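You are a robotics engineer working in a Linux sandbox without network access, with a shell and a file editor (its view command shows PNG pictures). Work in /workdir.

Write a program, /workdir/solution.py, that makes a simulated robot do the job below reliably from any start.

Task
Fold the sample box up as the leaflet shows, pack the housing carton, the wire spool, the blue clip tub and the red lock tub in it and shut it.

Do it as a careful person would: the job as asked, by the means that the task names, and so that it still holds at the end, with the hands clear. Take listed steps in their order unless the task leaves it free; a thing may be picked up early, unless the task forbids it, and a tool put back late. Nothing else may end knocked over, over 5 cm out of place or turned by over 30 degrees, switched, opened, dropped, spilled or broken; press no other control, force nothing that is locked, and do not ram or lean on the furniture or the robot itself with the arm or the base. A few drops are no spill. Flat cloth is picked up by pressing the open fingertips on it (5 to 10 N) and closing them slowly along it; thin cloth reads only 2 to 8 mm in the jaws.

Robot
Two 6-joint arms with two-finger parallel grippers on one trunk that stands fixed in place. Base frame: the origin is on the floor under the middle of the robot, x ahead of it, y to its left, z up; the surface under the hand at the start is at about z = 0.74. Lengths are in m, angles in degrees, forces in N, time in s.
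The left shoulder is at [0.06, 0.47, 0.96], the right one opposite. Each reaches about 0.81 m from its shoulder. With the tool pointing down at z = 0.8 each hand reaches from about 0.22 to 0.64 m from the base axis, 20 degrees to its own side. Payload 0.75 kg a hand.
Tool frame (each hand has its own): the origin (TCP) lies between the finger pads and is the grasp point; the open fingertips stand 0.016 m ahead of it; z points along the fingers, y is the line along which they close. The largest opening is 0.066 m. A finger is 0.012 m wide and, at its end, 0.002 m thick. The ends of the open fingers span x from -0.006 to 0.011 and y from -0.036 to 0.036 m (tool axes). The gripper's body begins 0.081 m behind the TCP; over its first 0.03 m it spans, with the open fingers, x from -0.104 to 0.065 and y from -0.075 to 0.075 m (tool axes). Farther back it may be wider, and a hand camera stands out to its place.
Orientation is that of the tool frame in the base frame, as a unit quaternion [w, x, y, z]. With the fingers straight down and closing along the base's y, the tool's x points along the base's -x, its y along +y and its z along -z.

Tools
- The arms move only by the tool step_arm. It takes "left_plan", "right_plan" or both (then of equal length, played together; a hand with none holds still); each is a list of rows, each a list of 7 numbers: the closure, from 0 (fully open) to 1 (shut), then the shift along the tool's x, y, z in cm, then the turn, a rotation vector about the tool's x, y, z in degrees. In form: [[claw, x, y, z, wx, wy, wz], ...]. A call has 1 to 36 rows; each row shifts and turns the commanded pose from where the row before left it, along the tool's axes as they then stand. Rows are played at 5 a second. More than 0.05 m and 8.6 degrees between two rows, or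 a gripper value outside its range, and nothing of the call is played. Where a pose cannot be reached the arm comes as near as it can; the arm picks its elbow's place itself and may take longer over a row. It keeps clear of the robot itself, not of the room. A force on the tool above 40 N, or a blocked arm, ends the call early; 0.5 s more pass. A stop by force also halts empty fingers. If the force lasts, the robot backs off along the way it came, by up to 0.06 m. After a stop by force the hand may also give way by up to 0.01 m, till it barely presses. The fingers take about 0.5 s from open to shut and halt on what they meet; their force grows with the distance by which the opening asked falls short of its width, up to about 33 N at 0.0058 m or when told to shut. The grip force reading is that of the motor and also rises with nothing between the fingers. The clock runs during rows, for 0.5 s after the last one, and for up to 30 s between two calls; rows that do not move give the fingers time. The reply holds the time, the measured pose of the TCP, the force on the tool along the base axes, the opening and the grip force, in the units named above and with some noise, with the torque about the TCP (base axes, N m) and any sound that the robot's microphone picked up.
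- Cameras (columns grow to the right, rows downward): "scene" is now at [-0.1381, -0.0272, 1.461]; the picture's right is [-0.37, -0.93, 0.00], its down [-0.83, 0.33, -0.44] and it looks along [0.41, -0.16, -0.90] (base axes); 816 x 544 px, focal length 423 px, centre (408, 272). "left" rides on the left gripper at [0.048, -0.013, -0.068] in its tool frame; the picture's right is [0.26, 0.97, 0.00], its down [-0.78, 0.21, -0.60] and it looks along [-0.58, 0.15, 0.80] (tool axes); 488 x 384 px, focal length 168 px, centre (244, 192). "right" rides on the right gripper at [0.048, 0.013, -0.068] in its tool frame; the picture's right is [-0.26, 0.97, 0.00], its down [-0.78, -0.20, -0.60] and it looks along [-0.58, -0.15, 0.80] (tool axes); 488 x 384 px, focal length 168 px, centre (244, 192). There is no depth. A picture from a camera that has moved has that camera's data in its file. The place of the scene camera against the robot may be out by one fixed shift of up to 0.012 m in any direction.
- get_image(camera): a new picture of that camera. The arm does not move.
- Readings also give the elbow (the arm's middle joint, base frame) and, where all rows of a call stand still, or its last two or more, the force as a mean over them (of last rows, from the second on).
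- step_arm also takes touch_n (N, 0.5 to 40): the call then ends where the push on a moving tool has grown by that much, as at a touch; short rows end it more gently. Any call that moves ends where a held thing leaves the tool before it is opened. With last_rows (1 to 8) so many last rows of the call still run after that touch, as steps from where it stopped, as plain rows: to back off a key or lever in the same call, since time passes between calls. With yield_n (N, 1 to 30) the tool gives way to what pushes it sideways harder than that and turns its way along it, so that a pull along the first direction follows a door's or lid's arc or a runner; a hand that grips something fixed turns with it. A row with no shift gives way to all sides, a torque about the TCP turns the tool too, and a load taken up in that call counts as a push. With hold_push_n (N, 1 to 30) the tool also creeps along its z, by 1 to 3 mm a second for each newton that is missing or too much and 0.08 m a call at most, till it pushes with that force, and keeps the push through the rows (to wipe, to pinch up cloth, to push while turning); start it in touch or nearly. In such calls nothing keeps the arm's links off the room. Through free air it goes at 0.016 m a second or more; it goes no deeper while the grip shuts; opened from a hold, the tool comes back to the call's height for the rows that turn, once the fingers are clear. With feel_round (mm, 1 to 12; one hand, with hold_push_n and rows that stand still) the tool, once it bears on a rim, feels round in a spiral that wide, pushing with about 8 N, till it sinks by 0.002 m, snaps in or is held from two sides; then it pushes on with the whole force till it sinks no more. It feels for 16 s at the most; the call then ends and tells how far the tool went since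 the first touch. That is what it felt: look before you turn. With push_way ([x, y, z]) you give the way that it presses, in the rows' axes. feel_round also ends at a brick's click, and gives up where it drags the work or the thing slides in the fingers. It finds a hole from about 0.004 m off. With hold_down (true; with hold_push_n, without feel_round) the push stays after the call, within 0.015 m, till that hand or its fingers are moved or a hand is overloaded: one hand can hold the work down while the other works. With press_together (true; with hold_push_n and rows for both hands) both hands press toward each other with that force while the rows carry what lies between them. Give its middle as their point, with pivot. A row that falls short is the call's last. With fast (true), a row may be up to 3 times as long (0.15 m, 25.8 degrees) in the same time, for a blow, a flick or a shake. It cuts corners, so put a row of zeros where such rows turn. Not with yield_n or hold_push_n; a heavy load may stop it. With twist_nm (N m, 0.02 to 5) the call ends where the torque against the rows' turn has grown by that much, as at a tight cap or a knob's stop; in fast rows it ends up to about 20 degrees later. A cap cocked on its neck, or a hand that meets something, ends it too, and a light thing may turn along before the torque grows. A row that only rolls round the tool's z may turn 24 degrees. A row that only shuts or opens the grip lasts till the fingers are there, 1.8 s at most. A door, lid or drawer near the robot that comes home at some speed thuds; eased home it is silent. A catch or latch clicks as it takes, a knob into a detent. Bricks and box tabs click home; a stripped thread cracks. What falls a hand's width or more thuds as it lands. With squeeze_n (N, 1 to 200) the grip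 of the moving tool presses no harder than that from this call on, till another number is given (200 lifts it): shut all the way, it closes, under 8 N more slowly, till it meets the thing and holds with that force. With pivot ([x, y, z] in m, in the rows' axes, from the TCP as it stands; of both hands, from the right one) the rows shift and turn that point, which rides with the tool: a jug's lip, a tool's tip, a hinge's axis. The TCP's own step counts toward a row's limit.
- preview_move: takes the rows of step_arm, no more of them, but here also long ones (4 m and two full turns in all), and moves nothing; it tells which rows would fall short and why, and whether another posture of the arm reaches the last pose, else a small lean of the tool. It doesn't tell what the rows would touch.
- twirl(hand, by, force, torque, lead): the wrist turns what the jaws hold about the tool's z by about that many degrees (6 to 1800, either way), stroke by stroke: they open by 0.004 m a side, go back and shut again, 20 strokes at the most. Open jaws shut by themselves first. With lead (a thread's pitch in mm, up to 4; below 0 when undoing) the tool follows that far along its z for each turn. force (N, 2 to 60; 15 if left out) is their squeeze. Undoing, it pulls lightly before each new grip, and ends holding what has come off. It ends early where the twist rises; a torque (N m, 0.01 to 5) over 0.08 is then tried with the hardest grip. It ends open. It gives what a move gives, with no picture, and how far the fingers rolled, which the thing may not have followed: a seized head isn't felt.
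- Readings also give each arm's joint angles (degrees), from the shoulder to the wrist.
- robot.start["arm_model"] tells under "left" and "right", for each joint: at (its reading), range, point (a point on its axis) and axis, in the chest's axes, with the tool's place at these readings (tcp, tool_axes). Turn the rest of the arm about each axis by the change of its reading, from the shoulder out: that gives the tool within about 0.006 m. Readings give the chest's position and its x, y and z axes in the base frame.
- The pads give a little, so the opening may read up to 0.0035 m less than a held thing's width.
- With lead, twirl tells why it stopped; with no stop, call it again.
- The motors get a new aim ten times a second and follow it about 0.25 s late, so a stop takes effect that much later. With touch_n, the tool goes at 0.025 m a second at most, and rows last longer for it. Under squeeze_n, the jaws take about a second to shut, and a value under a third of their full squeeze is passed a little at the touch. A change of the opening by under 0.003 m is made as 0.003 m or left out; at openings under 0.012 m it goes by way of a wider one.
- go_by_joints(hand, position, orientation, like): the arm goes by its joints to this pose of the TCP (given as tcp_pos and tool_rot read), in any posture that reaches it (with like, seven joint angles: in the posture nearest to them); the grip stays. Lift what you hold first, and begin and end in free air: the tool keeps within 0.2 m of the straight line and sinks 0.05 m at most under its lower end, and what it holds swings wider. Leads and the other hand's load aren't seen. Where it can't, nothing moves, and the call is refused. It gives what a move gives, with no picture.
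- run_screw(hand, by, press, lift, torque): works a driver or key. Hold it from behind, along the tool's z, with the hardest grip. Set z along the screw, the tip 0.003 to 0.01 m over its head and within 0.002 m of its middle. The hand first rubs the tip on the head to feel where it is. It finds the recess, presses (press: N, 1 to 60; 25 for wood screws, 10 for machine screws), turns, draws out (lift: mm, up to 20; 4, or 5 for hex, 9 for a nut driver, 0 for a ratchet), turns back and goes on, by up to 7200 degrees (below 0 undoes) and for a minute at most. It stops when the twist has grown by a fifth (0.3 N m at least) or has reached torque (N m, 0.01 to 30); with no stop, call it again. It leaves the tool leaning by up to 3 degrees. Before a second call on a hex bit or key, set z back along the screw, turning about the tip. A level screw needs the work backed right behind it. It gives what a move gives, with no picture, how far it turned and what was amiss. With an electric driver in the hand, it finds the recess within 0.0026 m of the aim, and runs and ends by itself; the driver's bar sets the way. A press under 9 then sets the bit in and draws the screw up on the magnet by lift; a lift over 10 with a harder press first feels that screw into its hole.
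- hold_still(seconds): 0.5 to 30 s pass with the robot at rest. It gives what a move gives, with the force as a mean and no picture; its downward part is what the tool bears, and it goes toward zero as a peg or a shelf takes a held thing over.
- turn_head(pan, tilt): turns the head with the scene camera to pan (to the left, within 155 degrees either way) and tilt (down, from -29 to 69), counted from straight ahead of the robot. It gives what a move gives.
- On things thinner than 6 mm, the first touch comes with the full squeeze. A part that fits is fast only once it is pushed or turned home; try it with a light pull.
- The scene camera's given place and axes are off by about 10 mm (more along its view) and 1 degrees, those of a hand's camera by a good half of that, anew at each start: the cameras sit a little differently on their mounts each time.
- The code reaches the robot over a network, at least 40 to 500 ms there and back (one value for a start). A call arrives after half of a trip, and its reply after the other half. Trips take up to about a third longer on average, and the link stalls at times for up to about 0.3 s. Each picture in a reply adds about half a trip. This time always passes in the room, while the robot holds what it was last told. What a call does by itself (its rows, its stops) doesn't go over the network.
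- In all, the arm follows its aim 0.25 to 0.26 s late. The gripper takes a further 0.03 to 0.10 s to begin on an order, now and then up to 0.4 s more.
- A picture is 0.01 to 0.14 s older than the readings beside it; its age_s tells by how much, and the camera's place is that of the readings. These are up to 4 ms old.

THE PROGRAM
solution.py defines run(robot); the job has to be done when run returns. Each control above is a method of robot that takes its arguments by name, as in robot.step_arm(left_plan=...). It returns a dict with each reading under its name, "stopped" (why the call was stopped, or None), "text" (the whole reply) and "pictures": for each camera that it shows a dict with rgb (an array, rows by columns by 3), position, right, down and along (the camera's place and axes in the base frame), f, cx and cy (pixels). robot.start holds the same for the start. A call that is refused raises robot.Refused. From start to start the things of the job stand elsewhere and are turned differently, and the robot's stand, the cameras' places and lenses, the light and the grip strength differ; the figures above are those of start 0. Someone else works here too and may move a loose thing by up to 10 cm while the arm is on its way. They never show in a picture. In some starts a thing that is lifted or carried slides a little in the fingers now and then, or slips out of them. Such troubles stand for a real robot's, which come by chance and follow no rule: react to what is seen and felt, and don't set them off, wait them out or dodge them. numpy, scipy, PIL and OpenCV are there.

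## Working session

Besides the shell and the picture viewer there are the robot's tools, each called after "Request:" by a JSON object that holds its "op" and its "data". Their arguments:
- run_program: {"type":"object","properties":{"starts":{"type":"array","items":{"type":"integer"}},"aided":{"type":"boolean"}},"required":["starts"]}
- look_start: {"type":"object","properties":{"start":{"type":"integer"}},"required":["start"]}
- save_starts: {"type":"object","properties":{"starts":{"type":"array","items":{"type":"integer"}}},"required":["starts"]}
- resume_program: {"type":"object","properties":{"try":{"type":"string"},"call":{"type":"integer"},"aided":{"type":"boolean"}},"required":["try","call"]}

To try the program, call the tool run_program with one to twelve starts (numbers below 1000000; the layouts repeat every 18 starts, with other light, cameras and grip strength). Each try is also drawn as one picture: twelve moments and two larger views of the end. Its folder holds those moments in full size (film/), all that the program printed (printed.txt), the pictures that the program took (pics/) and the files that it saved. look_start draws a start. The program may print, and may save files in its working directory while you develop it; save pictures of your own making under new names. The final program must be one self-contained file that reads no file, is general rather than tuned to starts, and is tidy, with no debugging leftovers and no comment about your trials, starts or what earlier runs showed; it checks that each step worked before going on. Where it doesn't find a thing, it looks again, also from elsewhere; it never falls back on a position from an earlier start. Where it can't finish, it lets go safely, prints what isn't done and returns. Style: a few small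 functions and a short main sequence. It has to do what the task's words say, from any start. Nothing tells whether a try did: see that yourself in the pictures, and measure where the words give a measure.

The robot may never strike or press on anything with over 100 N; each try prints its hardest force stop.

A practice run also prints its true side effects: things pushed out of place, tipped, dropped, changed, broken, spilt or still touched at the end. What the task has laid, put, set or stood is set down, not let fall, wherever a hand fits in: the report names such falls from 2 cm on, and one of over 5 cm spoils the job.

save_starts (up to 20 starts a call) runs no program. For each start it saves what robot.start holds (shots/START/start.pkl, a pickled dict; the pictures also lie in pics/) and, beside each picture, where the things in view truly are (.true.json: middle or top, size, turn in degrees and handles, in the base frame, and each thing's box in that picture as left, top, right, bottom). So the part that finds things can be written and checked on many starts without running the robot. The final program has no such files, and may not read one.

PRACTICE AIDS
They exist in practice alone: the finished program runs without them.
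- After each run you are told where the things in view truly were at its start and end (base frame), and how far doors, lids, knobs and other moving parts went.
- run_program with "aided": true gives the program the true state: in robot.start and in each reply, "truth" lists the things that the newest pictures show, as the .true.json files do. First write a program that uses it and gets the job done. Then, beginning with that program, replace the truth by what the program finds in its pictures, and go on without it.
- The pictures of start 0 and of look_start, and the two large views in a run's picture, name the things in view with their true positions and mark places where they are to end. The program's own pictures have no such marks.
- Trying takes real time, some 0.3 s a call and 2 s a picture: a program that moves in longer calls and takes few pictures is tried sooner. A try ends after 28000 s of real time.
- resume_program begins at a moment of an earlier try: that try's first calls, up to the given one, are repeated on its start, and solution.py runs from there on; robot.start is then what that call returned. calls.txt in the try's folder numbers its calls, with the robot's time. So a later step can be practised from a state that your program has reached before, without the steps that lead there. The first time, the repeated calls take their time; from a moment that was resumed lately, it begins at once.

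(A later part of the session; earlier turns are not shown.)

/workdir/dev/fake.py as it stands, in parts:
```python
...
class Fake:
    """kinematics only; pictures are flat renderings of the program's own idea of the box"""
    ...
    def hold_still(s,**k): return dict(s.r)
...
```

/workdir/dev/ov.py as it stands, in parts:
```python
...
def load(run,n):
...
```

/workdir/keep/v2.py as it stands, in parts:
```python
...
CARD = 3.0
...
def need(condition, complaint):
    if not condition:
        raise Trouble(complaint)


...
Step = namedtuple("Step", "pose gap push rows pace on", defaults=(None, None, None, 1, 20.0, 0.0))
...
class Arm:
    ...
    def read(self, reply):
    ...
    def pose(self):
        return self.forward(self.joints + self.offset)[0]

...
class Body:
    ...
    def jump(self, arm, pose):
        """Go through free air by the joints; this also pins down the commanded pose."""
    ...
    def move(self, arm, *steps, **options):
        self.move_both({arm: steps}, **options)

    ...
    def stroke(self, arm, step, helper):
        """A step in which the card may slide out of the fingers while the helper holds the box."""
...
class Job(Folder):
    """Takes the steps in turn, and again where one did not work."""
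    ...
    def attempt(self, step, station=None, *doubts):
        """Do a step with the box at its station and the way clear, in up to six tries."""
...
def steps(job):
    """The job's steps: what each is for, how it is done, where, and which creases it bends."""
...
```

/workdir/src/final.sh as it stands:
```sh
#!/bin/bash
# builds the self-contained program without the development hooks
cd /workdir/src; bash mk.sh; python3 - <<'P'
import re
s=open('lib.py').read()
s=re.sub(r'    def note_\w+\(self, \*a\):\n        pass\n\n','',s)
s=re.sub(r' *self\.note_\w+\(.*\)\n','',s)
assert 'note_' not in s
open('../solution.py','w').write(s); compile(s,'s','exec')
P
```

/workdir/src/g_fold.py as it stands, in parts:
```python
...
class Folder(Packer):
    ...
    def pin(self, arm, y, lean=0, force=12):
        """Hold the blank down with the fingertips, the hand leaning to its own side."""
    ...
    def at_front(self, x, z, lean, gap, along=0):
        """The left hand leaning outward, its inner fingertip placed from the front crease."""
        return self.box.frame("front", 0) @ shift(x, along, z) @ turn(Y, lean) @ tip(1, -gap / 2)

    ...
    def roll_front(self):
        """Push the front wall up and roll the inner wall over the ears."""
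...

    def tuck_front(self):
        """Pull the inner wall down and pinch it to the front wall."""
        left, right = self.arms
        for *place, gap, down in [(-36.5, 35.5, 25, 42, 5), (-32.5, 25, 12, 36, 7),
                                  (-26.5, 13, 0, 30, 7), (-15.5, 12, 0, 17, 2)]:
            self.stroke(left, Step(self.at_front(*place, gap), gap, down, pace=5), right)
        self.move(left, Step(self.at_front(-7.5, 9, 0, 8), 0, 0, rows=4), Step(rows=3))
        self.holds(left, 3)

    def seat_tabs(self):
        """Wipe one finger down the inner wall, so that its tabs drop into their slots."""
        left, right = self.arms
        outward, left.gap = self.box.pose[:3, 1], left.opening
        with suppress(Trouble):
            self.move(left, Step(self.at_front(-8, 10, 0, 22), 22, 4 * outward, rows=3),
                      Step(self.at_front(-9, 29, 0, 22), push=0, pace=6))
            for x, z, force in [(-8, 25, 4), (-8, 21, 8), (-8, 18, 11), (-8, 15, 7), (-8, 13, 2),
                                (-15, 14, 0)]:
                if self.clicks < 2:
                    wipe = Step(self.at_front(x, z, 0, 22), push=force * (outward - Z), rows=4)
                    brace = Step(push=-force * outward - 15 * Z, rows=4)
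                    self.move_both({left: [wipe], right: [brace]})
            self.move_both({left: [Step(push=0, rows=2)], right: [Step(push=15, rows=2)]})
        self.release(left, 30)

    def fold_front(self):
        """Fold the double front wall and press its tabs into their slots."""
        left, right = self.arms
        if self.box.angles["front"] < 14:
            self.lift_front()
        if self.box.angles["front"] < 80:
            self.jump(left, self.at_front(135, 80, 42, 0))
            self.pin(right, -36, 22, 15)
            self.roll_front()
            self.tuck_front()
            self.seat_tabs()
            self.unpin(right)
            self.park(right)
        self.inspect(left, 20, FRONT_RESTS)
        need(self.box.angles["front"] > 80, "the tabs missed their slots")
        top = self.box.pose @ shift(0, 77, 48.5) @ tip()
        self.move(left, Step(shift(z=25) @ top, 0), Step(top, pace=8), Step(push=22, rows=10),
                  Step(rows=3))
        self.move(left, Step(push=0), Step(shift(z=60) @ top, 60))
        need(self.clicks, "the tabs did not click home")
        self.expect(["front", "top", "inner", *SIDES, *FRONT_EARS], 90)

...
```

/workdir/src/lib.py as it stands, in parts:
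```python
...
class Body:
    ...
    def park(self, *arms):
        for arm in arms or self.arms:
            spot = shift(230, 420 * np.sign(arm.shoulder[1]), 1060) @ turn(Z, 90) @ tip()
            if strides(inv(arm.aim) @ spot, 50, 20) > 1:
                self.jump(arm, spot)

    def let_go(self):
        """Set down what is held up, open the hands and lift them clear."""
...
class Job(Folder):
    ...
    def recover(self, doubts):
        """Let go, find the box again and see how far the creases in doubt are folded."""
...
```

View /workdir/v/a.png

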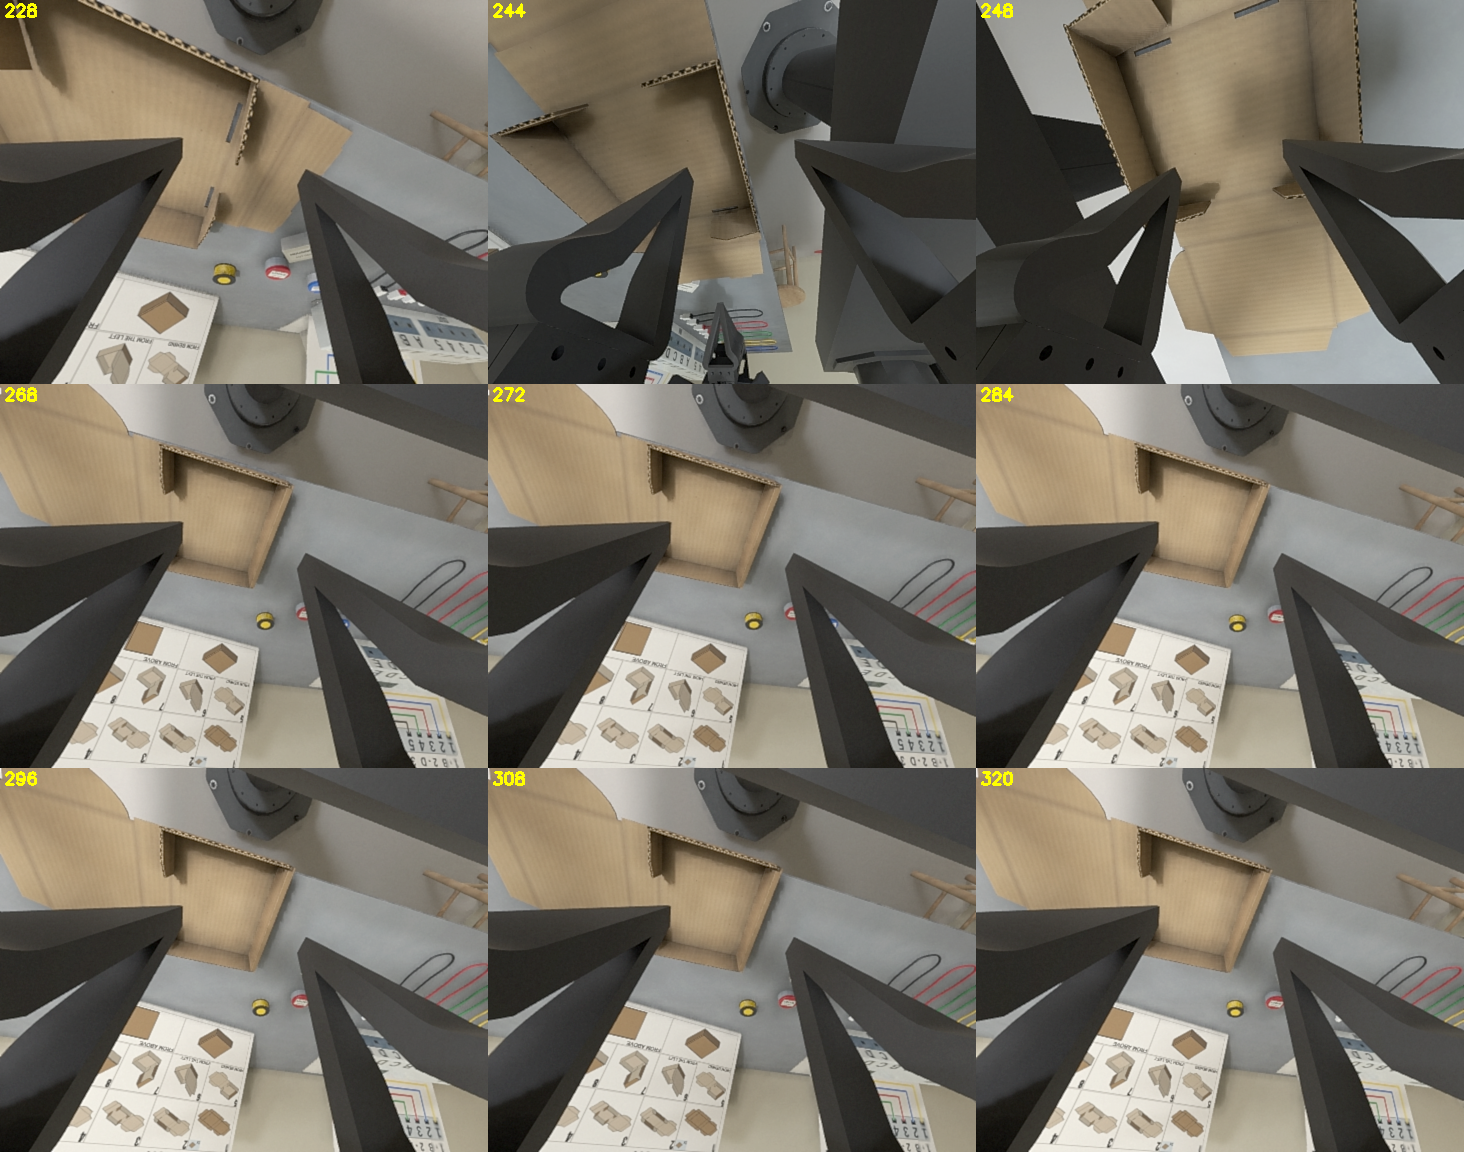

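```bash
cd /workdir && cat > solution.py <<'E'
def run(robot):
    s = robot.start
    print(list(s.keys()))
    print(s["text"][:1500])
    r = robot.hold_still(seconds=0.5)
    for x in r.get("truth") or []:
        if "box" in x["name"]:
            print(x["name"], x.get("now"), x.get("centre"))
E
cat dev/fake.py | head -60; ls shots | head -40
```

```text
import sys,pickle,json,numpy as np,runpy,os
sys.path.insert(0,'/workdir/dev'); sys.path.insert(0,'/workdir/src'); sys.dont_write_bytecode=True
from kin import *
import lib
HB=[((-104,-75,-150),(65,75,-81)),((-8,-20,-81),(16,20,16)),((-40,-40,-240),(40,40,-150)),((40,-36,-95),(68,36,-52))]
def grid(a,b): return np.stack(np.meshgrid(*[np.linspace(u,v,9) for u,v in zip(a,b)]),-1).reshape(-1,3)
HP=np.r_[grid(*HB[0]),grid(*HB[1]),grid(*HB[2]),grid(*HB[3])]; NB=729
HT=np.r_[grid((-35,-75,-150),(35,75,-81)),grid((-104,-30,-150),(0,30,-81)),grid((-8,-45,-81),(16,45,-20)),grid((40,-42,-95),(68,16,-52))]
def box_d(p,a,b):
    e=np.maximum(a-p,p-b); return (np.linalg.norm(np.maximum(e,0),axis=1)+np.minimum(e.max(1),0)).min()
class Fake:
    """kinematics only; pictures are flat renderings of the program's own idea of the box"""
    class Refused(Exception): pass
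    def __init__(s,n):
        s.start=pickle.load(open(f'/workdir/shots/{n}/start.pkl','rb')); d=json.load(open(f'/workdir/shots/{n}/pics/000_scene.true.json')); s.start['truth']=d if isinstance(d,list) else d['things']
        s.r=dict(s.start)|{'text':'','stopped':None}; s.K={h:Kin(s.start['arm_model'][h]) for h in ('left','right')}; s.t=0; s.lead=(900,900); s.near={}; s.Q={h:[] for h in s.K}
        s.mount={h:lib.inv(s.tool(h))@lib.camera_pose(s.start['pictures'][h]) for h in s.K}
    def tool(s,h): return lib.pose_of(qmat(s.r[h+'_tool_rot']),1e3*np.array(s.r[h+'_tcp_pos']))
    def put(s,h,p,R,like=None):
        q,e=s.K[h].ik(p,R,np.radians(like or s.r[h+'_joint angles'])[J6]); s.Q[h].append(np.degrees(q)); s.sum=getattr(s,'sum',0)+float(np.abs(q).sum()+s.r[h+'_opening']*10)
        s.r.update({h+'_tcp_pos':list(p),h+'_tool_rot':quat(R),h+'_joint angles':list(np.degrees(np.insert(q,2,0)))})
    def check(s):
        f=sys._getframe(1)
        while f.f_code.co_name in('move','move_both','jump','f','step_arm','go_by_joints'): f=f.f_back
        T={h:s.tool(h) for h in s.K}; d={}
        for a,b in(('left','right'),('right','left')):
            p=lib.apply(T[a],HP); q=lib.apply(lib.inv(T[b]),p)
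            d['hands']=min(d.get('hands',1e9),*[box_d(q,*B) for B in HB]); d['plat']=min(d.get('plat',1e9),box_d(p,(-500,-900,0),(175,900,845))); d['table']=min(d.get('table',1e9),p[:NB,2].min()-740); x,y=s.lead; d['tester']=min(d.get('tester',1e9),box_d(lib.apply(T[a],HT),(x+189,y-42,700),(x+289,y+430,820)))
        if os.environ.get('V') and d['plat']<-30: print(d,[(T[h][:3,3].round(),T[h][:3,2].round(2)) for h in T])
        for k,v in d.items():
            if v<(25 if k=="hands" else 20): key=(f.f_code.co_name,f.f_back.f_lineno,k); s.near[key]=min(s.near.get(key,1e9),round(v))
    def go_by_joints(s,hand,position,orientation,like=None): s.put(hand,np.array(position),qmat(orientation),like); s.t+=2; s.check(); return dict(s.r)
    def step_arm(s,left_plan=None,right_plan=None,**k):
        for i in range(len(left_plan or right_plan)):
            s.check()
            for h,row in [(h,pl[i]) for h,pl in (('left',left_plan),('right',right_plan)) if pl]:
                assert np.linalg.norm(row[1:4])<=5 and np.linalg.norm(row[4:])<=8.6 and 0<=row[0]<=1,row
                R=qmat(s.r[h+'_tool_rot']); s.put(h,s.r[h+'_tcp_pos']+R@row[1:4]/100,R@rv(np.radians(row[4:]))); s.r[h+'_opening']=.066*(1-row[0]) if row[0]<1 else getattr(s,'width',.045)
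        s.t+=len(left_plan or right_plan)*.2+.8; return dict(s.r)
    def get_image(s,camera):
        d=dict(s.start['pictures'][camera])
        if camera!='scene':
            C=s.tool(camera)@s.mount[camera]; d.update(position=C[:3,3]/1e3,right=C[:3,0],down=C[:3,1],along=C[:3,2])
            b=[x for x in s.r['truth'] if x['name']=='sample box'][0]; B=lib.Box(lib.lying(b['centre'][0]*1e3,b['centre'][1]*1e3,b['yaw']+180))
            v,u=np.mgrid[:384,:488]; ray=np.c_[(u.ravel()+.5-d['cx'])/d['f'],(v.ravel()+.5-d['cy'])/d['f'],np.ones(u.size)]
            m=B.covers(C[:3,3],lib.apply(C,ray*900)).any(0).reshape(384,488); d['rgb']=np.where(m[...,None],[140,113,82],[105,105,105]).astype('u1')
        return dict(pictures={camera:d},truth=s.r['truth'])
    def turn_head(s,**k): return dict(s.r)
    def hold_still(s,**k): return dict(s.r)
if __name__=='__main__':
    os.makedirs('/tmp/f',exist_ok=True); os.chdir('/tmp/f'); F=Fake(int(sys.argv[1]) if len(sys.argv)>1 else 17); runpy.run_path('/workdir/solution.py')['run'](F)
    print('ok',round(F.t),'s',F.near)
    for h,Q in F.Q.items():
        if Q: print(h,np.min(Q,0).round(),np.max(Q,0).round())
0
1
10
11
12
13
14
15
16
17
2
3
4
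5
6
7
8
9
```

Request:
{"op": "resume_program", "data": {"try": "081_start1113", "call": 224, "aided": true}}

```text
start 1113: the program ran to its end; ended at 493 s after 1 calls; force stops 0; side effects: sample box is still touched; sample box front is still touched; sample box inner is still touched; picture: runs/082_start1113/film.png
truly, at the start (base frame, m): sample box middle [0.397, -0.085, 0.741], turned 154.0 degrees; housing carton middle [0.427, 0.2, 0.751], turned 137.0 degrees; sample box inside top [0.396, -0.087, 0.743], turned 154.0 degrees; wire spool middle [0.561, 0.115, 0.751], turned 86.0 degrees; blue clip tub middle [0.521, 0.298, 0.751], turned 116.0 degrees; red lock tub middle [0.502, 0.197, 0.751], turned 92.0 degrees; sample box right side middle [0.298, -0.037, 0.741], turned to 0.0 degrees (shut 90.0, open 0.0); sample box back wall middle [0.351, -0.18, 0.741], turned to -0.0 degrees (shut 90.0, open 0.0); sample box right back ear middle [0.252, -0.131, 0.741], turned to 0.0 degrees (shut 90.0, open 0.0); black test lead middle [0.398, 0.429, 0.743]; sample box front wall middle [0.444, 0.009, 0.741], turned to -0.0 degrees (shut 90.0, open 0.0); sample box right front ear middle [0.346, 0.06, 0.741], turned to -0.0 degrees (shut 90.0, open 0.0); sample box left side middle [0.496, -0.134, 0.741], turned to 0.0 degrees (shut 90.0, open 0.0); black lead plug middle [0.517, 0.406, 0.746], turned -90.0 degrees; sample box left back ear middle [0.449, -0.228, 0.741], turned to 0.0 degrees (shut 90.0, open 0.0); sample box wall top middle [0.456, 0.033, 0.741], turned to -0.0 degrees (shut 90.0, open 0.0)
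truly, at the end (base frame, m): sample box middle [0.342, -0.033, 0.742], turned 179.0 degrees; housing carton middle [0.427, 0.2, 0.751], turned 137.0 degrees; sample box inside top [0.342, -0.035, 0.743], turned 179.0 degrees; blue clip tub middle [0.521, 0.298, 0.751], turned 116.0 degrees; red lock tub middle [0.502, 0.197, 0.751], turned 92.0 degrees; sample box inner wall middle [0.344, 0.042, 0.767], turned to 108.1 degrees (shut 90.0, open 0.0); sample box front wall middle [0.344, 0.048, 0.765], turned to 89.8 degrees (shut 90.0, open 0.0); sample box wall top middle [0.344, 0.045, 0.79], turned to 72.2 degrees (shut 90.0, open 0.0); sample box right front ear middle [0.286, 0.046, 0.765], turned to 89.6 degrees (shut 90.0, open 0.0); sample box left front ear middle [0.402, 0.043, 0.766], turned to 89.6 degrees (shut 90.0, open 0.0); sample box back wall middle [0.339, -0.139, 0.742], turned to 0.2 degrees (shut 90.0, open 0.0); sample box right back ear middle [0.28, -0.11, 0.765], turned to 89.5 degrees (shut 90.0, open 0.0); sample box left back ear middle [0.401, -0.114, 0.766], turned to 89.1 degrees (shut 90.0, open 0.0); sample box right side middle [0.255, -0.031, 0.765], turned to 89.8 degrees (shut 90.0, open 0.0); sample box left side middle [0.429, -0.036, 0.765], turned to 88.4 degrees (shut 90.0, open 0.0); sample box lid middle [0.337, -0.239, 0.742], turned to -0.2 degrees (shut 90.0, open 0.0)
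truly, parts that move: sample box right side turns from 90 (shut) to 0 (open) degrees: 0 at the start, 0 to 146.4 on the way, 89.8 at the end; sample box back wall turns from 90 (shut) to 0 (open) degrees: -0 at the start, -2 to 0.7 on the way, 0.2 at the end; sample box right back ear turns from 90 (shut) to 0 (open) degrees: 0 at the start, -23.3 to 157.5 on the way, 89.5 at the end; sample box front wall turns from 90 (shut) to 0 (open) degrees: -0 at the start, -2.4 to 90.9 on the way, 89.8 at the end; sample box right front ear turns from 90 (shut) to 0 (open) degrees: -0 at the start, -23 to 145.3 on the way, 89.6 at the end; sample box left side turns from 90 (shut) to 0 (open) degrees: 0 at the start, 0 to 141.3 on the way, 88.4 at the end; sample box left back ear turns from 90 (shut) to 0 (open) degrees: 0 at the start, -10.7 to 155.1 on the way, 89.1 at the end; sample box wall top turns from 90 (shut) to 0 (open) degrees: -0 at the start, -0.3 to 97.8 on the way, 72.2 at the end
['stopped', 'text', 'time', 'left_tcp_pos', 'left_tool_rot', 'left_contact_force', 'left_mean force', 'left_moment', 'left_opening', 'left_grasp_force', 'left_joint angles', 'left_elbow', 'right_tcp_pos', 'right_tool_rot', 'right_contact_force', 'right_mean force', 'right_moment', 'right_opening', 'right_grasp_force', 'right_joint angles', 'right_elbow', "left joints allow a turn about the tool's z of", 'chest position', 'chest axes', 'head pan, tilt', 'truth', 'pictures', 'arm_model']
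time: 491.9
left_tcp_pos: [0.3423, 0.041, 0.7692]
left_tool_rot: [-0.003, -0.006, 1.0, -0.014]
left_contact_force: [4.7, -11.4, -6.3]
left_mean force: [6.36, -14.85, -6.19]
left_moment: [-0.53, -0.38, -0.03]
left_opening: 0.0126
left_grasp_force: 18.1
left_joint angles: [56.2, 45.4, 0.0, 76.7, 1.3, 56.7, 56.2]
left_elbow: [0.2019, 0.2581, 1.1282]
right_tcp_pos: [0.339, -0.0788, 0.7561]
right_tool_rot: [-0.128, 0.691, 0.699, 0.13]
right_contact_force: [-2.0, -0.3, 21.6]
right_mean force: [-1.8, -0.11, 20.28]
right_moment: [0.09, 0.05, -0.02]
right_opening: 0.0
right_grasp_force: 17.2
right_joint angles: [48.9, 36.1, 0.0, 102.3, 29.5, 28.5, 113.8]
right_elbow: [0.208, -0.3, 1.1671]
left joints allow a turn about the tool's z of: [230.0, -120.0]
chest position: [-0.0003, -0.0, 0.96]
chest axes: [[1.0, 0.0, 0.0003], [0.0, 1.0, -0.0001], [-0.0003, 0.0001, 1.0]]
head pan, tilt: [0.0, 58.0]
sample box None [0.342, -0.033, 0.741]
sample box inside None None
sample box inner wall 109.0 [0.344, 0.041, 0.768]
sample box front wall 89.9 [0.344, 0.048, 0.765]
sample box wall top 69.5 [0.344, 0.045, 0.79]
sample box right front ear 89.6 [0.286, 0.046, 0.765]
sample box left front ear 89.6 [0.401, 0.043, 0.766]
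sample box back wall 0.2 [0.339, -0.139, 0.742]
sample box right back ear 89.5 [0.28, -0.11, 0.765]
sample box left back ear 89.1 [0.4, -0.114, 0.765]
sample box right side 89.8 [0.255, -0.031, 0.765]
sample box left side 89.0 [0.429, -0.036, 0.765]
```

```bash
cd /workdir && cp keep/v2.py solution.py; for f in $(ls runs/0[5-7]*/out.txt); do awk -v f=$f '/tuck_fro l/{last=$0} /seat_tab/{if(last!=""){print f, last; last=""}} /TROUBLE/{if(last!=""){print f, last, "=>", $0; last=""}}' $f; done | cut -c6-190 | tail -50
```

```text
057_start17/out.txt 214 tuck_fro l -3,71,11 e -2,1,-2 g15/20 F13 fs=88 ns=88 top=75 inner=96 @=334,-29,-2 => 214 TROUBLE the left hand lost the card holds<tuck_front<fold_front<attempt
058_start17/out.txt 216 tuck_fro l 1,75,11 e 0,2,2 g23/0 F10 top=70 => 221 TROUBLE the tabs missed their slots fold_front<attempt
058_start17/out.txt 249 tuck_fro l 0,74,7 e -2,2,-3 g24/1 F5 inner=102 => 254 TROUBLE the tabs missed their slots fold_front<attempt
058_start17/out.txt 282 tuck_fro l -2,74,7 e -2,2,-2 g24/0 F12 inner=100 => 287 TROUBLE the tabs missed their slots fold_front<attempt
066_start11/out.txt 241 tuck_fro l 2,74,11 e -2,-1,2 g10/15 F15 top=70 inner=109
067_start0/out.txt 251 tuck_fro l -10,79,11 e -2,-1,2 g8/21 F16 ns=88 top=72 inner=108 @=341,-38,-2
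067_start11/out.txt 240 tuck_fro l 3,69,18 e 1,-6,9 g19/20 F20 inner=64 => 240 TROUBLE the left hand lost the card holds<tuck_front<fold_front<attempt
067_start11/out.txt 265 tuck_fro l 2,74,6 e -2,0,-3 g9/16 F19 front=90 top=72 inner=108
067_start16/out.txt 235 tuck_fro l 1,79,10 e -0,-1,1 g8/24 F19 top=70 inner=110 @=339,-38,-2
070_start2/out.txt 240 tuck_fro l 0,80,8 e -2,-1,-1 g8/26 F17 front=90 top=70 inner=110
070_start9/out.txt 235 tuck_fro l -9,81,11 e -1,2,1 g9/18 F13 ns=88 front=90 top=70 inner=110 @=340,-38,-2
071_start10/out.txt 231 tuck_fro l -6,78,8 e -3,0,-1 g8/24 F17 front=90 top=70 inner=110
071_start12/out.txt 238 tuck_fro l -8,70,9 e -5,-3,0 g15/16 F13 fs=88 top=74 inner=98 => 238 TROUBLE the left hand lost the card holds<tuck_front<fold_front<attempt
071_start12/out.txt 261 tuck_fro l -7,73,4 e -5,-1,-5 g9/18 F19 front=90 top=70 inner=110
071_start22/out.txt 213 tuck_fro l -5,78,9 e -2,-0,1 g8/24 F14 ns=88 top=70 inner=110 @=334,-39,-3
072_start10/out.txt 240 tuck_fro l -6,79,9 e -2,-0,1 g8/19 F16 fs=88 ns=88 top=72 inner=108 @=344,-37,-2
072_start22/out.txt 213 tuck_fro l -7,78,8 e -3,1,-1 g8/21 F15 ns=88 front=90 top=72 inner=108
072_start7/out.txt 248 tuck_fro l 0,75,25 e 4,-7,16 r -2,-1,-0 g16/28 F18 top=96 inner=63 => 248 TROUBLE the left hand lost the card holds<tuck_front<fold_front<attempt
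072_start7/out.txt 269 tuck_fro l -0,71,21 e 2,-10,12 r -2,-1,-0 g38/30 F25  => 269 TROUBLE the left hand lost the card holds<tuck_front<fold_front<attempt
072_start7/out.txt 294 tuck_fro l -6,79,7 e -3,-1,-2 g8/16 F13 inner=117
072_start7/out.txt 321 tuck_fro l -6,79,4 e -4,-1,-6 g8/33 F22 fs=88 ns=88 inner=119
072_start7/out.txt 357 tuck_fro l -5,79,8 e -2,-2,-2 g8/16 F17 inner=118 @=340,-32,-1
074_start7/out.txt 257 tuck_fro l -7,79,12 e -3,-1,2 g8/23 F14 front=90 top=72 inner=108 @=335,-36,-3
075_start13/out.txt 270 tuck_fro l -9,82,7 e -4,1,-2 g8/23 F11 fs=88 ns=88 front=90 top=71 inner=109 @=338,-38,-3
075_start14/out.txt 230 tuck_fro l -6,78,11 e -3,-2,2 g8/24 F16 fs=88 ns=88 front=90 top=71 inner=109
076_start14/out.txt 255 tuck_fro l -6,78,11 e -4,-1,2 g8/28 F15 fs=88 ns=88 front=90 top=71 inner=109
076_start20/out.txt 252 tuck_fro l 1,79,9 e -3,-2,1 g8/25 F17 fs=88 front=90 top=72 inner=109
076_start7/out.txt 257 tuck_fro l -6,79,12 e -2,-3,3 g8/20 F17 ns=88 front=90 top=70 inner=110 @=334,-40,-2
077_start0/out.txt 263 tuck_fro l -10,79,12 e -4,-2,3 g8/32 F18 front=90 top=72 inner=108
077_start16/out.txt 242 tuck_fro l -2,72,9 e 0,0,0 g23/16 F7 inner=65 stopped in row 1 (right hand): the force on the tool passed its limit  => 242 TROUBLE stopped in row 1 (right hand)
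077_start16/out.txt 263 tuck_fro l -2,78,6 e -4,0,-3 g8/22 F19 front=90 inner=108
077_start27/out.txt 273 tuck_fro l -6,80,8 e -3,3,-2 g8/24 F11 front=90 top=70 inner=110
077_start27/out.txt 304 tuck_fro l -7,79,8 e -1,2,-1 g8/24 F15 inner=111 @=341,-17,-2
077_start8/out.txt 215 tuck_fro l -7,80,11 e -2,-1,1 g8/19 F15 fs=88 ns=88 top=71 inner=109 @=336,-41,-3
078_start1/out.txt 235 tuck_fro l -6,82,6 e -5,1,-4 g8/20 F15 front=90 top=71 inner=109
078_start15/out.txt 258 tuck_fro l -6,78,10 e -2,-0,1 g8/25 F11 front=90 top=71 inner=109
```

```bash
cd /workdir && for r in 079_start21 080_start243 080_start360 080_start445; do echo $r; cat runs/$r/printed.txt | grep -v "^truly" | head -8; awk 'NR>1{printf "%s:%s:%.1f ", $1, substr($4,1,2), $2-p} {p=$2}' runs/$r/calls.txt | tr ' ' '\n' | awk -F: '{a[NR]=$0} END{for(i=1;i<=NR;i++) printf "%s ", a[i]}' | grep -o "2[0-9][0-9]:[a-z_]*:[0-9.]*" | tr '\n' ' ' | cut -c1-1300; echo; done
```

```text
079_start21
Trouble: the right hand lost the card
Trouble: the left hand lost the card
The box is folded, packed and shut.
200:st:4.8 201:st:2.7 202:ge:0.2 203:go:1.9 204:st:1.4 205:ge:0.3 206:st:3.7 207:st:8.0 208:st:2.0 209:st:4.7 210:st:2.5 211:ge:0.2 212:go:3.7 213:st:1.4 214:ge:0.2 215:st:3.7 216:st:7.9 217:st:4.1 218:st:3.6 219:st:2.7 220:ge:0.2 221:go:2.6 222:st:1.3 223:ge:0.3 224:st:3.7 225:st:7.9 226:st:4.2 227:st:3.6 228:st:2.5 229:ge:0.2 230:st:2.1 231:go:2.5 232:go:2.2 233:ge:0.2 234:go:3.7 235:st:1.1 236:ge:0.2 237:st:2.7 238:go:2.4 239:st:0.9 240:ge:0.2 241:st:3.7 242:st:8.0 243:st:3.6 244:st:3.4 245:st:2.5 246:ge:0.2 247:go:2.5 248:st:1.4 249:ge:0.3 250:st:4.2 251:st:7.9 252:st:3.7 253:st:3.4 254:st:2.9 255:ge:0.2 256:st:2.3 257:go:2.2 258:go:2.4 259:ge:0.2 260:go:3.6 261:go:2.1 262:st:0.9 263:ge:0.1 264:st:3.6 265:st:2.5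 266:st:2.1 267:st:2.8 268:st:5.5 269:st:2.7 270:ge:0.2 271:go:1.2 272:go:2.8 273:st:1.1 274:ge:0.2 275:st:2.7 276:st:5.1 277:st:2.1 278:st:1.3 279:st:1.1 280:st:1.2 281:st:1.5 282:st:1.3 283:st:1.1 284:st:1.0 285:st:2.1 286:st:3.1 287:st:1.9 288:st:1.9 289:go:2.3 290:go:2.3 291:ge:0.2 292:go:6.7 293:ge:0.2 294:go:3.5 295:ge:0.2 296:go:3.5 297:go:2.4 298:st:1.2 299:ge:0.1 

080_start243
Trouble: the left hand lost the card
Trouble: the hand missed the housing carton
The box is folded, packed and shut.
200:st:4.1 201:st:8.1 202:st:2.0 203:st:4.9 204:st:2.8 205:ge:0.3 206:go:2.1 207:st:1.5 208:ge:0.3 209:st:3.9 210:st:8.0 211:st:2.0 212:st:4.9 213:st:2.8 214:ge:0.3 215:go:3.8 216:st:1.5 217:ge:0.3 218:st:4.0 219:st:8.1 220:st:4.3 221:st:3.6 222:st:3.0 223:ge:0.4 224:go:2.7 225:st:1.0 226:ge:0.3 227:st:3.8 228:st:8.1 229:st:4.3 230:st:3.6 231:st:2.8 232:ge:0.2 233:st:2.5 234:go:2.6 235:go:2.3 236:ge:0.3 237:go:3.8 238:st:1.2 239:ge:0.4 240:st:2.8 241:go:2.6 242:st:1.0 243:ge:0.3 244:st:3.9 245:st:8.1 246:st:3.8 247:st:3.4 248:st:3.2 249:ge:0.3 250:go:2.8 251:st:1.5 252:ge:0.3 253:st:4.0 254:st:8.1 255:st:3.8 256:st:3.4 257:st:3.0 258:ge:0.4 259:st:2.5 260:go:2.2 261:go:2.5 262:ge:0.4 263:go:3.8 264:go:2.2 265:st:1.5 266:ge:0.3 267:st:4.1 268:st:2.7 269:st:2.2 270:st:2.8 271:st:5.6 272:st:2.8 273:ge:0.4 274:go:1.3 275:go:3.0 276:st:1.1 277:ge:0.4 278:st:2.8 279:st:5.3 280:st:2.2 281:st:1.3 282:st:1.6 283:st:1.3 284:st:2.0 285:st:1.5 286:st:1.2 287:st:1.5 288:st:2.2 289:st:3.1 290:st:2.0 291:st:2.0 292:go:2.3 293:go:2.3 294:ge:0.3 295:go:7.0 296:ge:0.3 297:go:3.6 298:ge:0.3 299:go:3.7 

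080_start360
Trouble: the left hand lost the card
The box is folded, packed and shut.
200:st:2.5 201:ge:0.1 202:go:1.9 203:st:1.4 204:ge:0.1 205:st:3.7 206:st:7.9 207:st:1.8 208:st:4.7 209:st:2.5 210:ge:0.1 211:go:3.7 212:st:1.3 213:ge:0.2 214:st:4.6 215:st:7.9 216:st:4.1 217:st:3.5 218:st:2.9 219:ge:0.1 220:go:2.5 221:st:1.4 222:ge:0.1 223:st:3.7 224:st:7.9 225:st:4.1 226:st:3.5 227:st:2.7 228:ge:0.1 229:st:2.3 230:go:2.4 231:go:2.2 232:ge:0.3 233:go:3.6 234:st:1.1 235:ge:0.1 236:st:2.7 237:go:2.4 238:st:0.9 239:ge:0.3 240:st:3.7 241:st:7.9 242:st:3.6 243:st:3.3 244:st:2.9 245:ge:0.1 246:go:2.6 247:st:1.4 248:ge:0.1 249:st:3.7 250:st:7.9 251:st:3.7 252:st:3.3 253:st:2.8 254:ge:0.2 255:st:2.1 256:go:2.1 257:go:2.3 258:ge:0.2 259:go:3.7 260:go:2.0 261:st:1.4 262:ge:0.1 263:st:3.9 264:st:2.4 265:st:2.0 266:st:2.7 267:st:5.5 268:st:2.7 269:ge:0.1 270:go:1.2 271:go:2.7 272:st:1.1 273:ge:0.1 274:st:2.7 275:st:5.1 276:st:2.0 277:st:1.1 278:st:1.6 279:st:1.1 280:st:2.0 281:st:1.2 282:st:1.1 283:st:1.2 284:st:2.0 285:st:2.5 286:st:1.8 287:st:1.9 288:go:2.1 289:go:2.2 290:ge:0.2 291:go:6.9 292:ge:0.1 293:go:3.4 294:ge:0.2 295:go:3.4 296:go:2.3 297:st:1.0 298:ge:0.2 299:st:2.6 

080_start445
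Trouble: the left hand lost the card
The box is folded, packed and shut.
200:st:2.6 201:ge:0.1 202:st:2.0 203:go:2.3 204:go:2.1 205:ge:0.1 206:go:3.5 207:st:1.1 208:ge:0.0 209:st:2.6 210:go:2.4 211:st:0.7 212:ge:0.1 213:st:4.2 214:st:7.9 215:st:3.5 216:st:3.2 217:st:2.8 218:ge:0.1 219:go:2.4 220:st:1.3 221:ge:0.1 222:st:3.7 223:st:7.8 224:st:3.6 225:st:3.2 226:st:3.0 227:ge:0.1 228:st:2.2 229:go:2.0 230:go:2.2 231:ge:0.1 232:go:3.6 233:go:2.0 234:st:0.8 235:ge:0.0 236:st:3.6 237:st:2.4 238:st:2.0 239:st:2.6 240:st:5.4 241:st:2.6 242:ge:0.1 243:go:1.1 244:go:2.7 245:st:0.9 246:ge:0.1 247:st:2.6 248:st:5.0 249:st:2.0 250:st:1.0 251:st:1.5 252:st:1.0 253:st:1.4 254:st:2.0 255:st:1.0 256:st:1.3 257:st:2.0 258:st:2.7 259:st:1.8 260:st:1.8 261:go:2.1 262:go:2.2 263:ge:0.0 264:go:7.4 265:ge:0.1 266:go:3.3 267:ge:0.1 268:go:3.5 269:go:2.2 270:st:1.0 271:ge:0.0 272:st:2.6 273:st:4.6 274:st:1.2 275:st:1.7 276:st:1.2 277:st:0.8 278:st:2.0 279:st:2.0 280:st:1.4 281:st:1.0 282:st:2.7 283:st:2.0 284:go:2.1 285:go:1.2 286:ge:0.1 287:st:7.7 288:st:1.4 289:go:2.1 290:ge:0.1 291:go:3.4 292:ge:0.1 293:go:1.3 294:st:1.3 295:ge:0.0 296:st:3.8 297:st:2.6 298:go:2.0 299:st:3.6 
```

```bash
cd /workdir && python3 - <<'E'
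p='src/g_fold.py'; s=open(p).read()
old=s[s.index('    def tuck_front(self):'):s.index('    def seat_tabs(self):')]
new='''    def tuck_front(self):
        """Pull the inner wall down into the tray."""
        for *place, gap, down in [(-36.5, 35.5, 25, 42, 5), (-32.5, 25, 12, 36, 7),
                                  (-26.5, 13, 0, 30, 7), (-15.5, 12, 0, 17, 2)]:
            self.stroke(self.left, Step(self.at_front(*place, gap), gap, down, pace=5), self.right)

    def straddle_front(self):
        """Lower the open fingers over a double wall that stands but is not locked."""
        self.move(self.left, Step(self.at_front(-23, 80, 0, 40), 40),
                  Step(self.at_front(-23, 12, 0, 40), pace=8))

    def pinch_front(self):
        """Pinch the inner wall to the front wall."""
        self.move(self.left, Step(self.at_front(-7.5, 9, 0, 8), 0, 0, rows=4), Step(rows=3))
        need(2 * CARD < self.left.opening < 14, "the inner wall did not come down")

'''
s=s.replace(old,new)
old=s[s.index('        if self.box.angles["front"] < 80:\n            self.jump(left, self.at_front(135, 80'):s.index('            self.seat_tabs()\n')]
new='''        stands = self.box.angles["front"] > 80
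        if not (stands and self.clicks):
            self.jump(left, self.at_front(135, 80, 42, 0))
            self.pin(right, -36, 22, 15)
            if stands:
                self.straddle_front()
            else:
                self.roll_front()
                self.tuck_front()
            self.pinch_front()
'''
s=s.replace(old,new)
open(p,'w').write(s)
E
grep -n "holds(.*3)\|layers" src/g_fold.py; bash src/final.sh; diff keep/v2.py solution.py
cat > dev/replay.py <<'E'
# rebuilds the program's state of an unaided try from its pictures: replay.py RUN START CALL
import sys,glob,json,pickle,numpy as np,cv2
sys.path.insert(0,'/workdir/dev'); sys.path.insert(0,'/workdir/src'); sys.dont_write_bytecode=True
import fake,lib
run,n,stop=sys.argv[1],int(sys.argv[2]),int(sys.argv[3])
kinds=[l.split()[-1] for l in open(f'/workdir/runs/{run}/calls.txt') if l[0].isdigit()]
files=[f for f in sorted(glob.glob(f'/workdir/runs/{run}/pics/*.png')) if '/000_' not in f]
class Done(Exception): pass
class R(fake.Fake):
    width=.003; n=0
    def check(s): pass
    def count(s,k):
        assert kinds[s.n]==k,(s.n,k,kinds[s.n]); s.n+=1
    def step_arm(s,**k):
        s.count('step_arm'); r=fake.Fake.step_arm(s,**k)
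        if s.n==stop: raise Done
        return r
    def go_by_joints(s,**k): s.count('go_by_joints'); return fake.Fake.go_by_joints(s,**k)
    def turn_head(s,**k): s.count('turn_head'); return dict(s.r)
    def get_image(s,camera):
        s.count('get_image'); f=files.pop(0); assert camera in f,(f,camera)
        d=json.load(open(f[:-3]+'json')); d['rgb']=cv2.imread(f)[...,::-1].copy(); return dict(pictures={camera:d})
r=R(n); job=lib.Job(r,r.start)
try:
    for i,st in enumerate(lib.steps(job)): job.attempt(*st[1:])
except Done: pass
print(i,r.n,job.box.pose[:3,3],{k:round(v) for k,v in job.box.angles.items()})
job.robot=None; job.brightest={}; pickle.dump(job,open(f'/workdir/dev/job_{n}_{stop}.pkl','wb'))
E
head -3 runs/081_start1113/calls.txt; cat runs/081_start1113/pics/004_scene.json
```

```text
41:    def holds(self, arm, layers=1):
42:        need(CARD * layers - 2.3 < arm.opening < 1.5 + 3.6 * layers,
45:    def grasp(self, arm, grip, layers=1):
52:        self.holds(arm, layers)
1468,1469c1468
<         """Pull the inner wall down and pinch it to the front wall."""
<         left, right = self.arms
---
>         """Pull the inner wall down into the tray."""
1472,1474c1471,1481
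<             self.stroke(left, Step(self.at_front(*place, gap), gap, down, pace=5), right)
<         self.move(left, Step(self.at_front(-7.5, 9, 0, 8), 0, 0, rows=4), Step(rows=3))
<         self.holds(left, 3)
---
>             self.stroke(self.left, Step(self.at_front(*place, gap), gap, down, pace=5), self.right)
> 
>     def straddle_front(self):
>         """Lower the open fingers over a double wall that stands but is not locked."""
>         self.move(self.left, Step(self.at_front(-23, 80, 0, 40), 40),
>                   Step(self.at_front(-23, 12, 0, 40), pace=8))
> 
>     def pinch_front(self):
>         """Pinch the inner wall to the front wall."""
>         self.move(self.left, Step(self.at_front(-7.5, 9, 0, 8), 0, 0, rows=4), Step(rows=3))
>         need(2 * CARD < self.left.opening < 14, "the inner wall did not come down")
1497c1504,1505
<         if self.box.angles["front"] < 80:
---
>         stands = self.box.angles["front"] > 80
>         if not (stands and self.clicks):
1500,1501c1508,1513
<             self.roll_front()
<             self.tuck_front()
---
>             if stands:
>                 self.straddle_front()
>             else:
>                 self.roll_front()
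>                 self.tuck_front()
>             self.pinch_front()
1 1.4 s turn_head
2 3.0 s go_by_joints
3 4.9 s go_by_joints
{"position": [-0.1238, -0.0, 1.4689], "right": [-0.0001, -1.0, 0.0], "down": [-0.8483, 0.0001, -0.5296], "along": [0.5296, 0.0, -0.8483], "f": 354.5, "cx": 408.0, "cy": 272.0, "age_s": 0.023}
```

Request:
{"op": "save_starts", "data": {"starts": [1113]}}

```text
shots/1113: start.pkl, pics/000_scene.true.json, pics/000_right.true.json, pics/000_left.true.json
```

```bash
cd /workdir; grep -n "grasp(" src/*.py | grep -v lib.py; time python3 dev/replay.py 081_start1113 1113 224
```

```text
src/g_fold.py:45:    def grasp(self, arm, grip, layers=1):
src/g_fold.py:66:        self.grasp(arm, lambda: held(camera))
src/g_fold.py:190:        self.grasp(arm, lambda: held(86, camera))
src/g_fold.py:228:        self.grasp(arm, lambda: held(start, camera))
src/g_fold.py:404:        self.grasp(arm, lambda: held(start, camera))
src/g_fold.py:424:        self.grasp(arm, lambda: held(*resting(), camera))
src/g_fold.py:443:        self.grasp(left, lambda: self.at_front(-3.4, 20, 0, 0), 3)
Traceback (most recent call last):
  File "/workdir/dev/replay.py", line 25, in <module>
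    for i,st in enumerate(lib.steps(job)): job.attempt(*st[1:])
                                           ~~~~~~~~~~~^^^^^^^^^
  File "/workdir/src/lib.py", line 1780, in attempt
    return step()
  File "/workdir/src/lib.py", line 1791, in <lambda>
    ("fold up the far side", lambda: job.fold_side("far side", -55, -1, job.stations[1].pose),
                                     ~~~~~~~~~~~~~^^^^^^^^^^^^^^^^^^^^^^^^^^^^^^^^^^^^^^^^^^^
  File "/workdir/src/lib.py", line 1354, in fold_side
    self.flip(arm, name, along, camera)
    ~~~~~~~~~^^^^^^^^^^^^^^^^^^^^^^^^^^
  File "/workdir/src/lib.py", line 1327, in flip
    self.see(arm, maybe(name, sprung(rest + lean + 3)))
    ~~~~~~~~^^^^^^^^^^^^^^^^^^^^^^^^^^^^^^^^^^^^^^^^^^^
  File "/workdir/src/lib.py", line 992, in see
    need(self.glance(arm, *doubts), "the box is not where it should be")
         ~~~~~~~~~~~^^^^^^^^^^^^^^
  File "/workdir/src/lib.py", line 979, in glance
    picture, box = self.picture(arm), self.box
                   ~~~~~~~~~~~~^^^^^
  File "/workdir/src/lib.py", line 861, in picture
    data = self.robot.get_image(camera=arm.name)["pictures"][arm.name]
           ~~~~~~~~~~~~~~~~~~~~^^^^^^^^^^^^^^^^^
  File "/workdir/dev/replay.py", line 21, in get_image
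    s.count('get_image'); f=files.pop(0); assert camera in f,(f,camera)
    ~~~~~~~^^^^^^^^^^^^^
  File "/workdir/dev/replay.py", line 13, in count
    assert kinds[s.n]==k,(s.n,k,kinds[s.n]); s.n+=1
           ^^^^^^^^^^^^^
AssertionError: (42, 'get_image', 'step_arm')

real	0m18.459s
user	0m18.189s
sys	0m0.114s
```

```bash
cd /workdir && python3 - <<'E'
p='dev/replay.py'; s=open(p).read()
s=s.replace("assert kinds[s.n]==k,(s.n,k,kinds[s.n]); s.n+=1","s.n+=1")
s=s.replace("if s.n==stop: raise Done","if any(f.name=='pinch_front' for f in traceback.extract_stack()): raise Done").replace("import fake,lib","import fake,lib,traceback")
s=s.replace("print(i,r.n,","print(i,r.n,files[0],")
open(p,'w').write(s)
E
time python3 dev/replay.py 081_start1113 1113 224; sed -n 1285,1331p solution.py
```

```text
7 211 /workdir/runs/081_start1113/pics/266_scene.png [338.25099026 -32.53208887 741.91968893] {'far side': 82, 'near side': 87, 'far front ear': 83, 'far back ear': 90, 'near front ear': 84, 'near back ear': 90, 'front': 27, 'top': 0, 'inner': 0, 'back': 0, 'lid': 0, 'flap': 0, 'far wing': 0, 'near wing': 0}
    def flip(self, arm, name, along, camera):
        """Pin the crease with one finger, squeeze the panel's edge with the other, roll it up."""
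        rest = self.box.angles[name]
        press, most, squeeze, inset, rolls = ((21, 29, 12, 2.5, (3, 10, 18, 30)) if rest < 8 else
                                              (16, 22, 9, 7, between(-3, min(45, 62 - rest), 3)))
        gap = length_of(name) + inset + 6.5

        def hand(x, z, lean, gap):
            crease = self.box.frame(name, 0) @ shift(x, along, z + CARD / 2)
            return crease @ turn(Y, -lean) @ tip(camera, -gap / 2)

        x, lean = -inset, 0
        with suppress(Trouble):
            self.move(arm, Step(hand(x, 0, -3.2, gap), gap, pace=9),
                      Step(push=press, on=-camera * gap / 5, rows=2))
            self.move(arm, Step(gap=0), Step(rows=2), squeeze_n=squeeze)
            finger = apply(arm.pose, (0, -camera * arm.opening / 2, 16))
            x, _, z = apply(inv(self.box.frame(name, 0)), finger)
            for lean in rolls:
                press = min(press, most - lean / 4)
                self.move(arm, Step(hand(x, z - CARD / 2, lean, arm.opening), push=press,
                                    on=-0.45 * camera * arm.opening, rows=3))
                press = max(10, press + 25 - arm.force)
                if arm.opening < length_of(name) * cos(rest) + inset - 12:
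                    break
            self.move(arm, Step(push=10, on=-0.45 * camera * arm.opening),
                      Step(gap=arm.opening, push=4), Step(rows=1))
        arm.gap, gap = arm.opening, min(OPEN, arm.opening + 16)
        self.move(arm, Step(hand(x, 0, lean, gap - 10) @ shift(z=-5), gap - 10, push=0, rows=2),
                  Step(hand(x, 0, lean, gap) @ shift(z=-14), gap, rows=2),
                  Step(hand(x, 50, 0, gap)))
        self.see(arm, maybe(name, sprung(rest + lean + 3)))

    def take_wall(self, arm, name, along, camera):
        """Stand a slightly raised wall up by closing the jaws on it; returns the grip's reach."""
        angle, length = self.box.angles[name], length_of(name)
        lean = np.clip(43 - angle, 0, 15)
        edge = self.box.frame(name) @ shift(length, along) @ turn(Y, angle + lean)
        depth = min((length * sin(angle) - 1) / cos(lean), (length - 10) * sin(angle + lean), 26)
        gap = depth * cos(angle + lean) / sin(angle + lean) + 16
        around = edge @ shift(6, 0, -depth) @ tip(camera, gap / 2)
        standing = pinching(self.box.frame(name, 90 - lean), length - 1 - depth, along, camera)
        self.move(arm, Step(around @ shift(z=-35), gap), Step(around, pace=8), squeeze_n=200)
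        self.move(arm, Step(gap=0), Step(standing, rows=3), Step(push=7, rows=3))
        self.holds(arm)
        return apply(inv(self.box.pose) @ arm.pose, (3.4, 0, 16))[2] / cos(lean)

real	0m37.146s
user	0m37.113s
sys	0m0.180s
```

```bash
cd /workdir && cat > solution.py <<'E'
import sys, pickle
sys.dont_write_bytecode = True; sys.path.insert(0, '/workdir/src')
from lib import *
import lib
def run(robot):
    job = pickle.load(open('/workdir/dev/job_1113_224.pkl', 'rb')); job.robot = robot
    for a in job.arms: a.read(robot.start)
    take = job.take
    def loud(reply, moved):
        f = sys._getframe(1)
        while f.f_code.co_name in ('move', 'move_both', 'stroke', 'jump'): f = f.f_back
        t = {x['name'][11:]: x.get('now') for x in reply.get('truth') or []}
        try: take(reply, moved)
        finally: print(f.f_code.co_name, round(job.left.opening, 1), round(job.left.force), [t.get(k) for k in ('front wall', 'wall top', 'inner wall')], job.clicks)
    job.take = loud
    st = steps(job)[7]
    job.recover(st[3:])
    job.attempt(*st[1:])
    job.let_go(); job.park()
E
```

```text
(no output)
```

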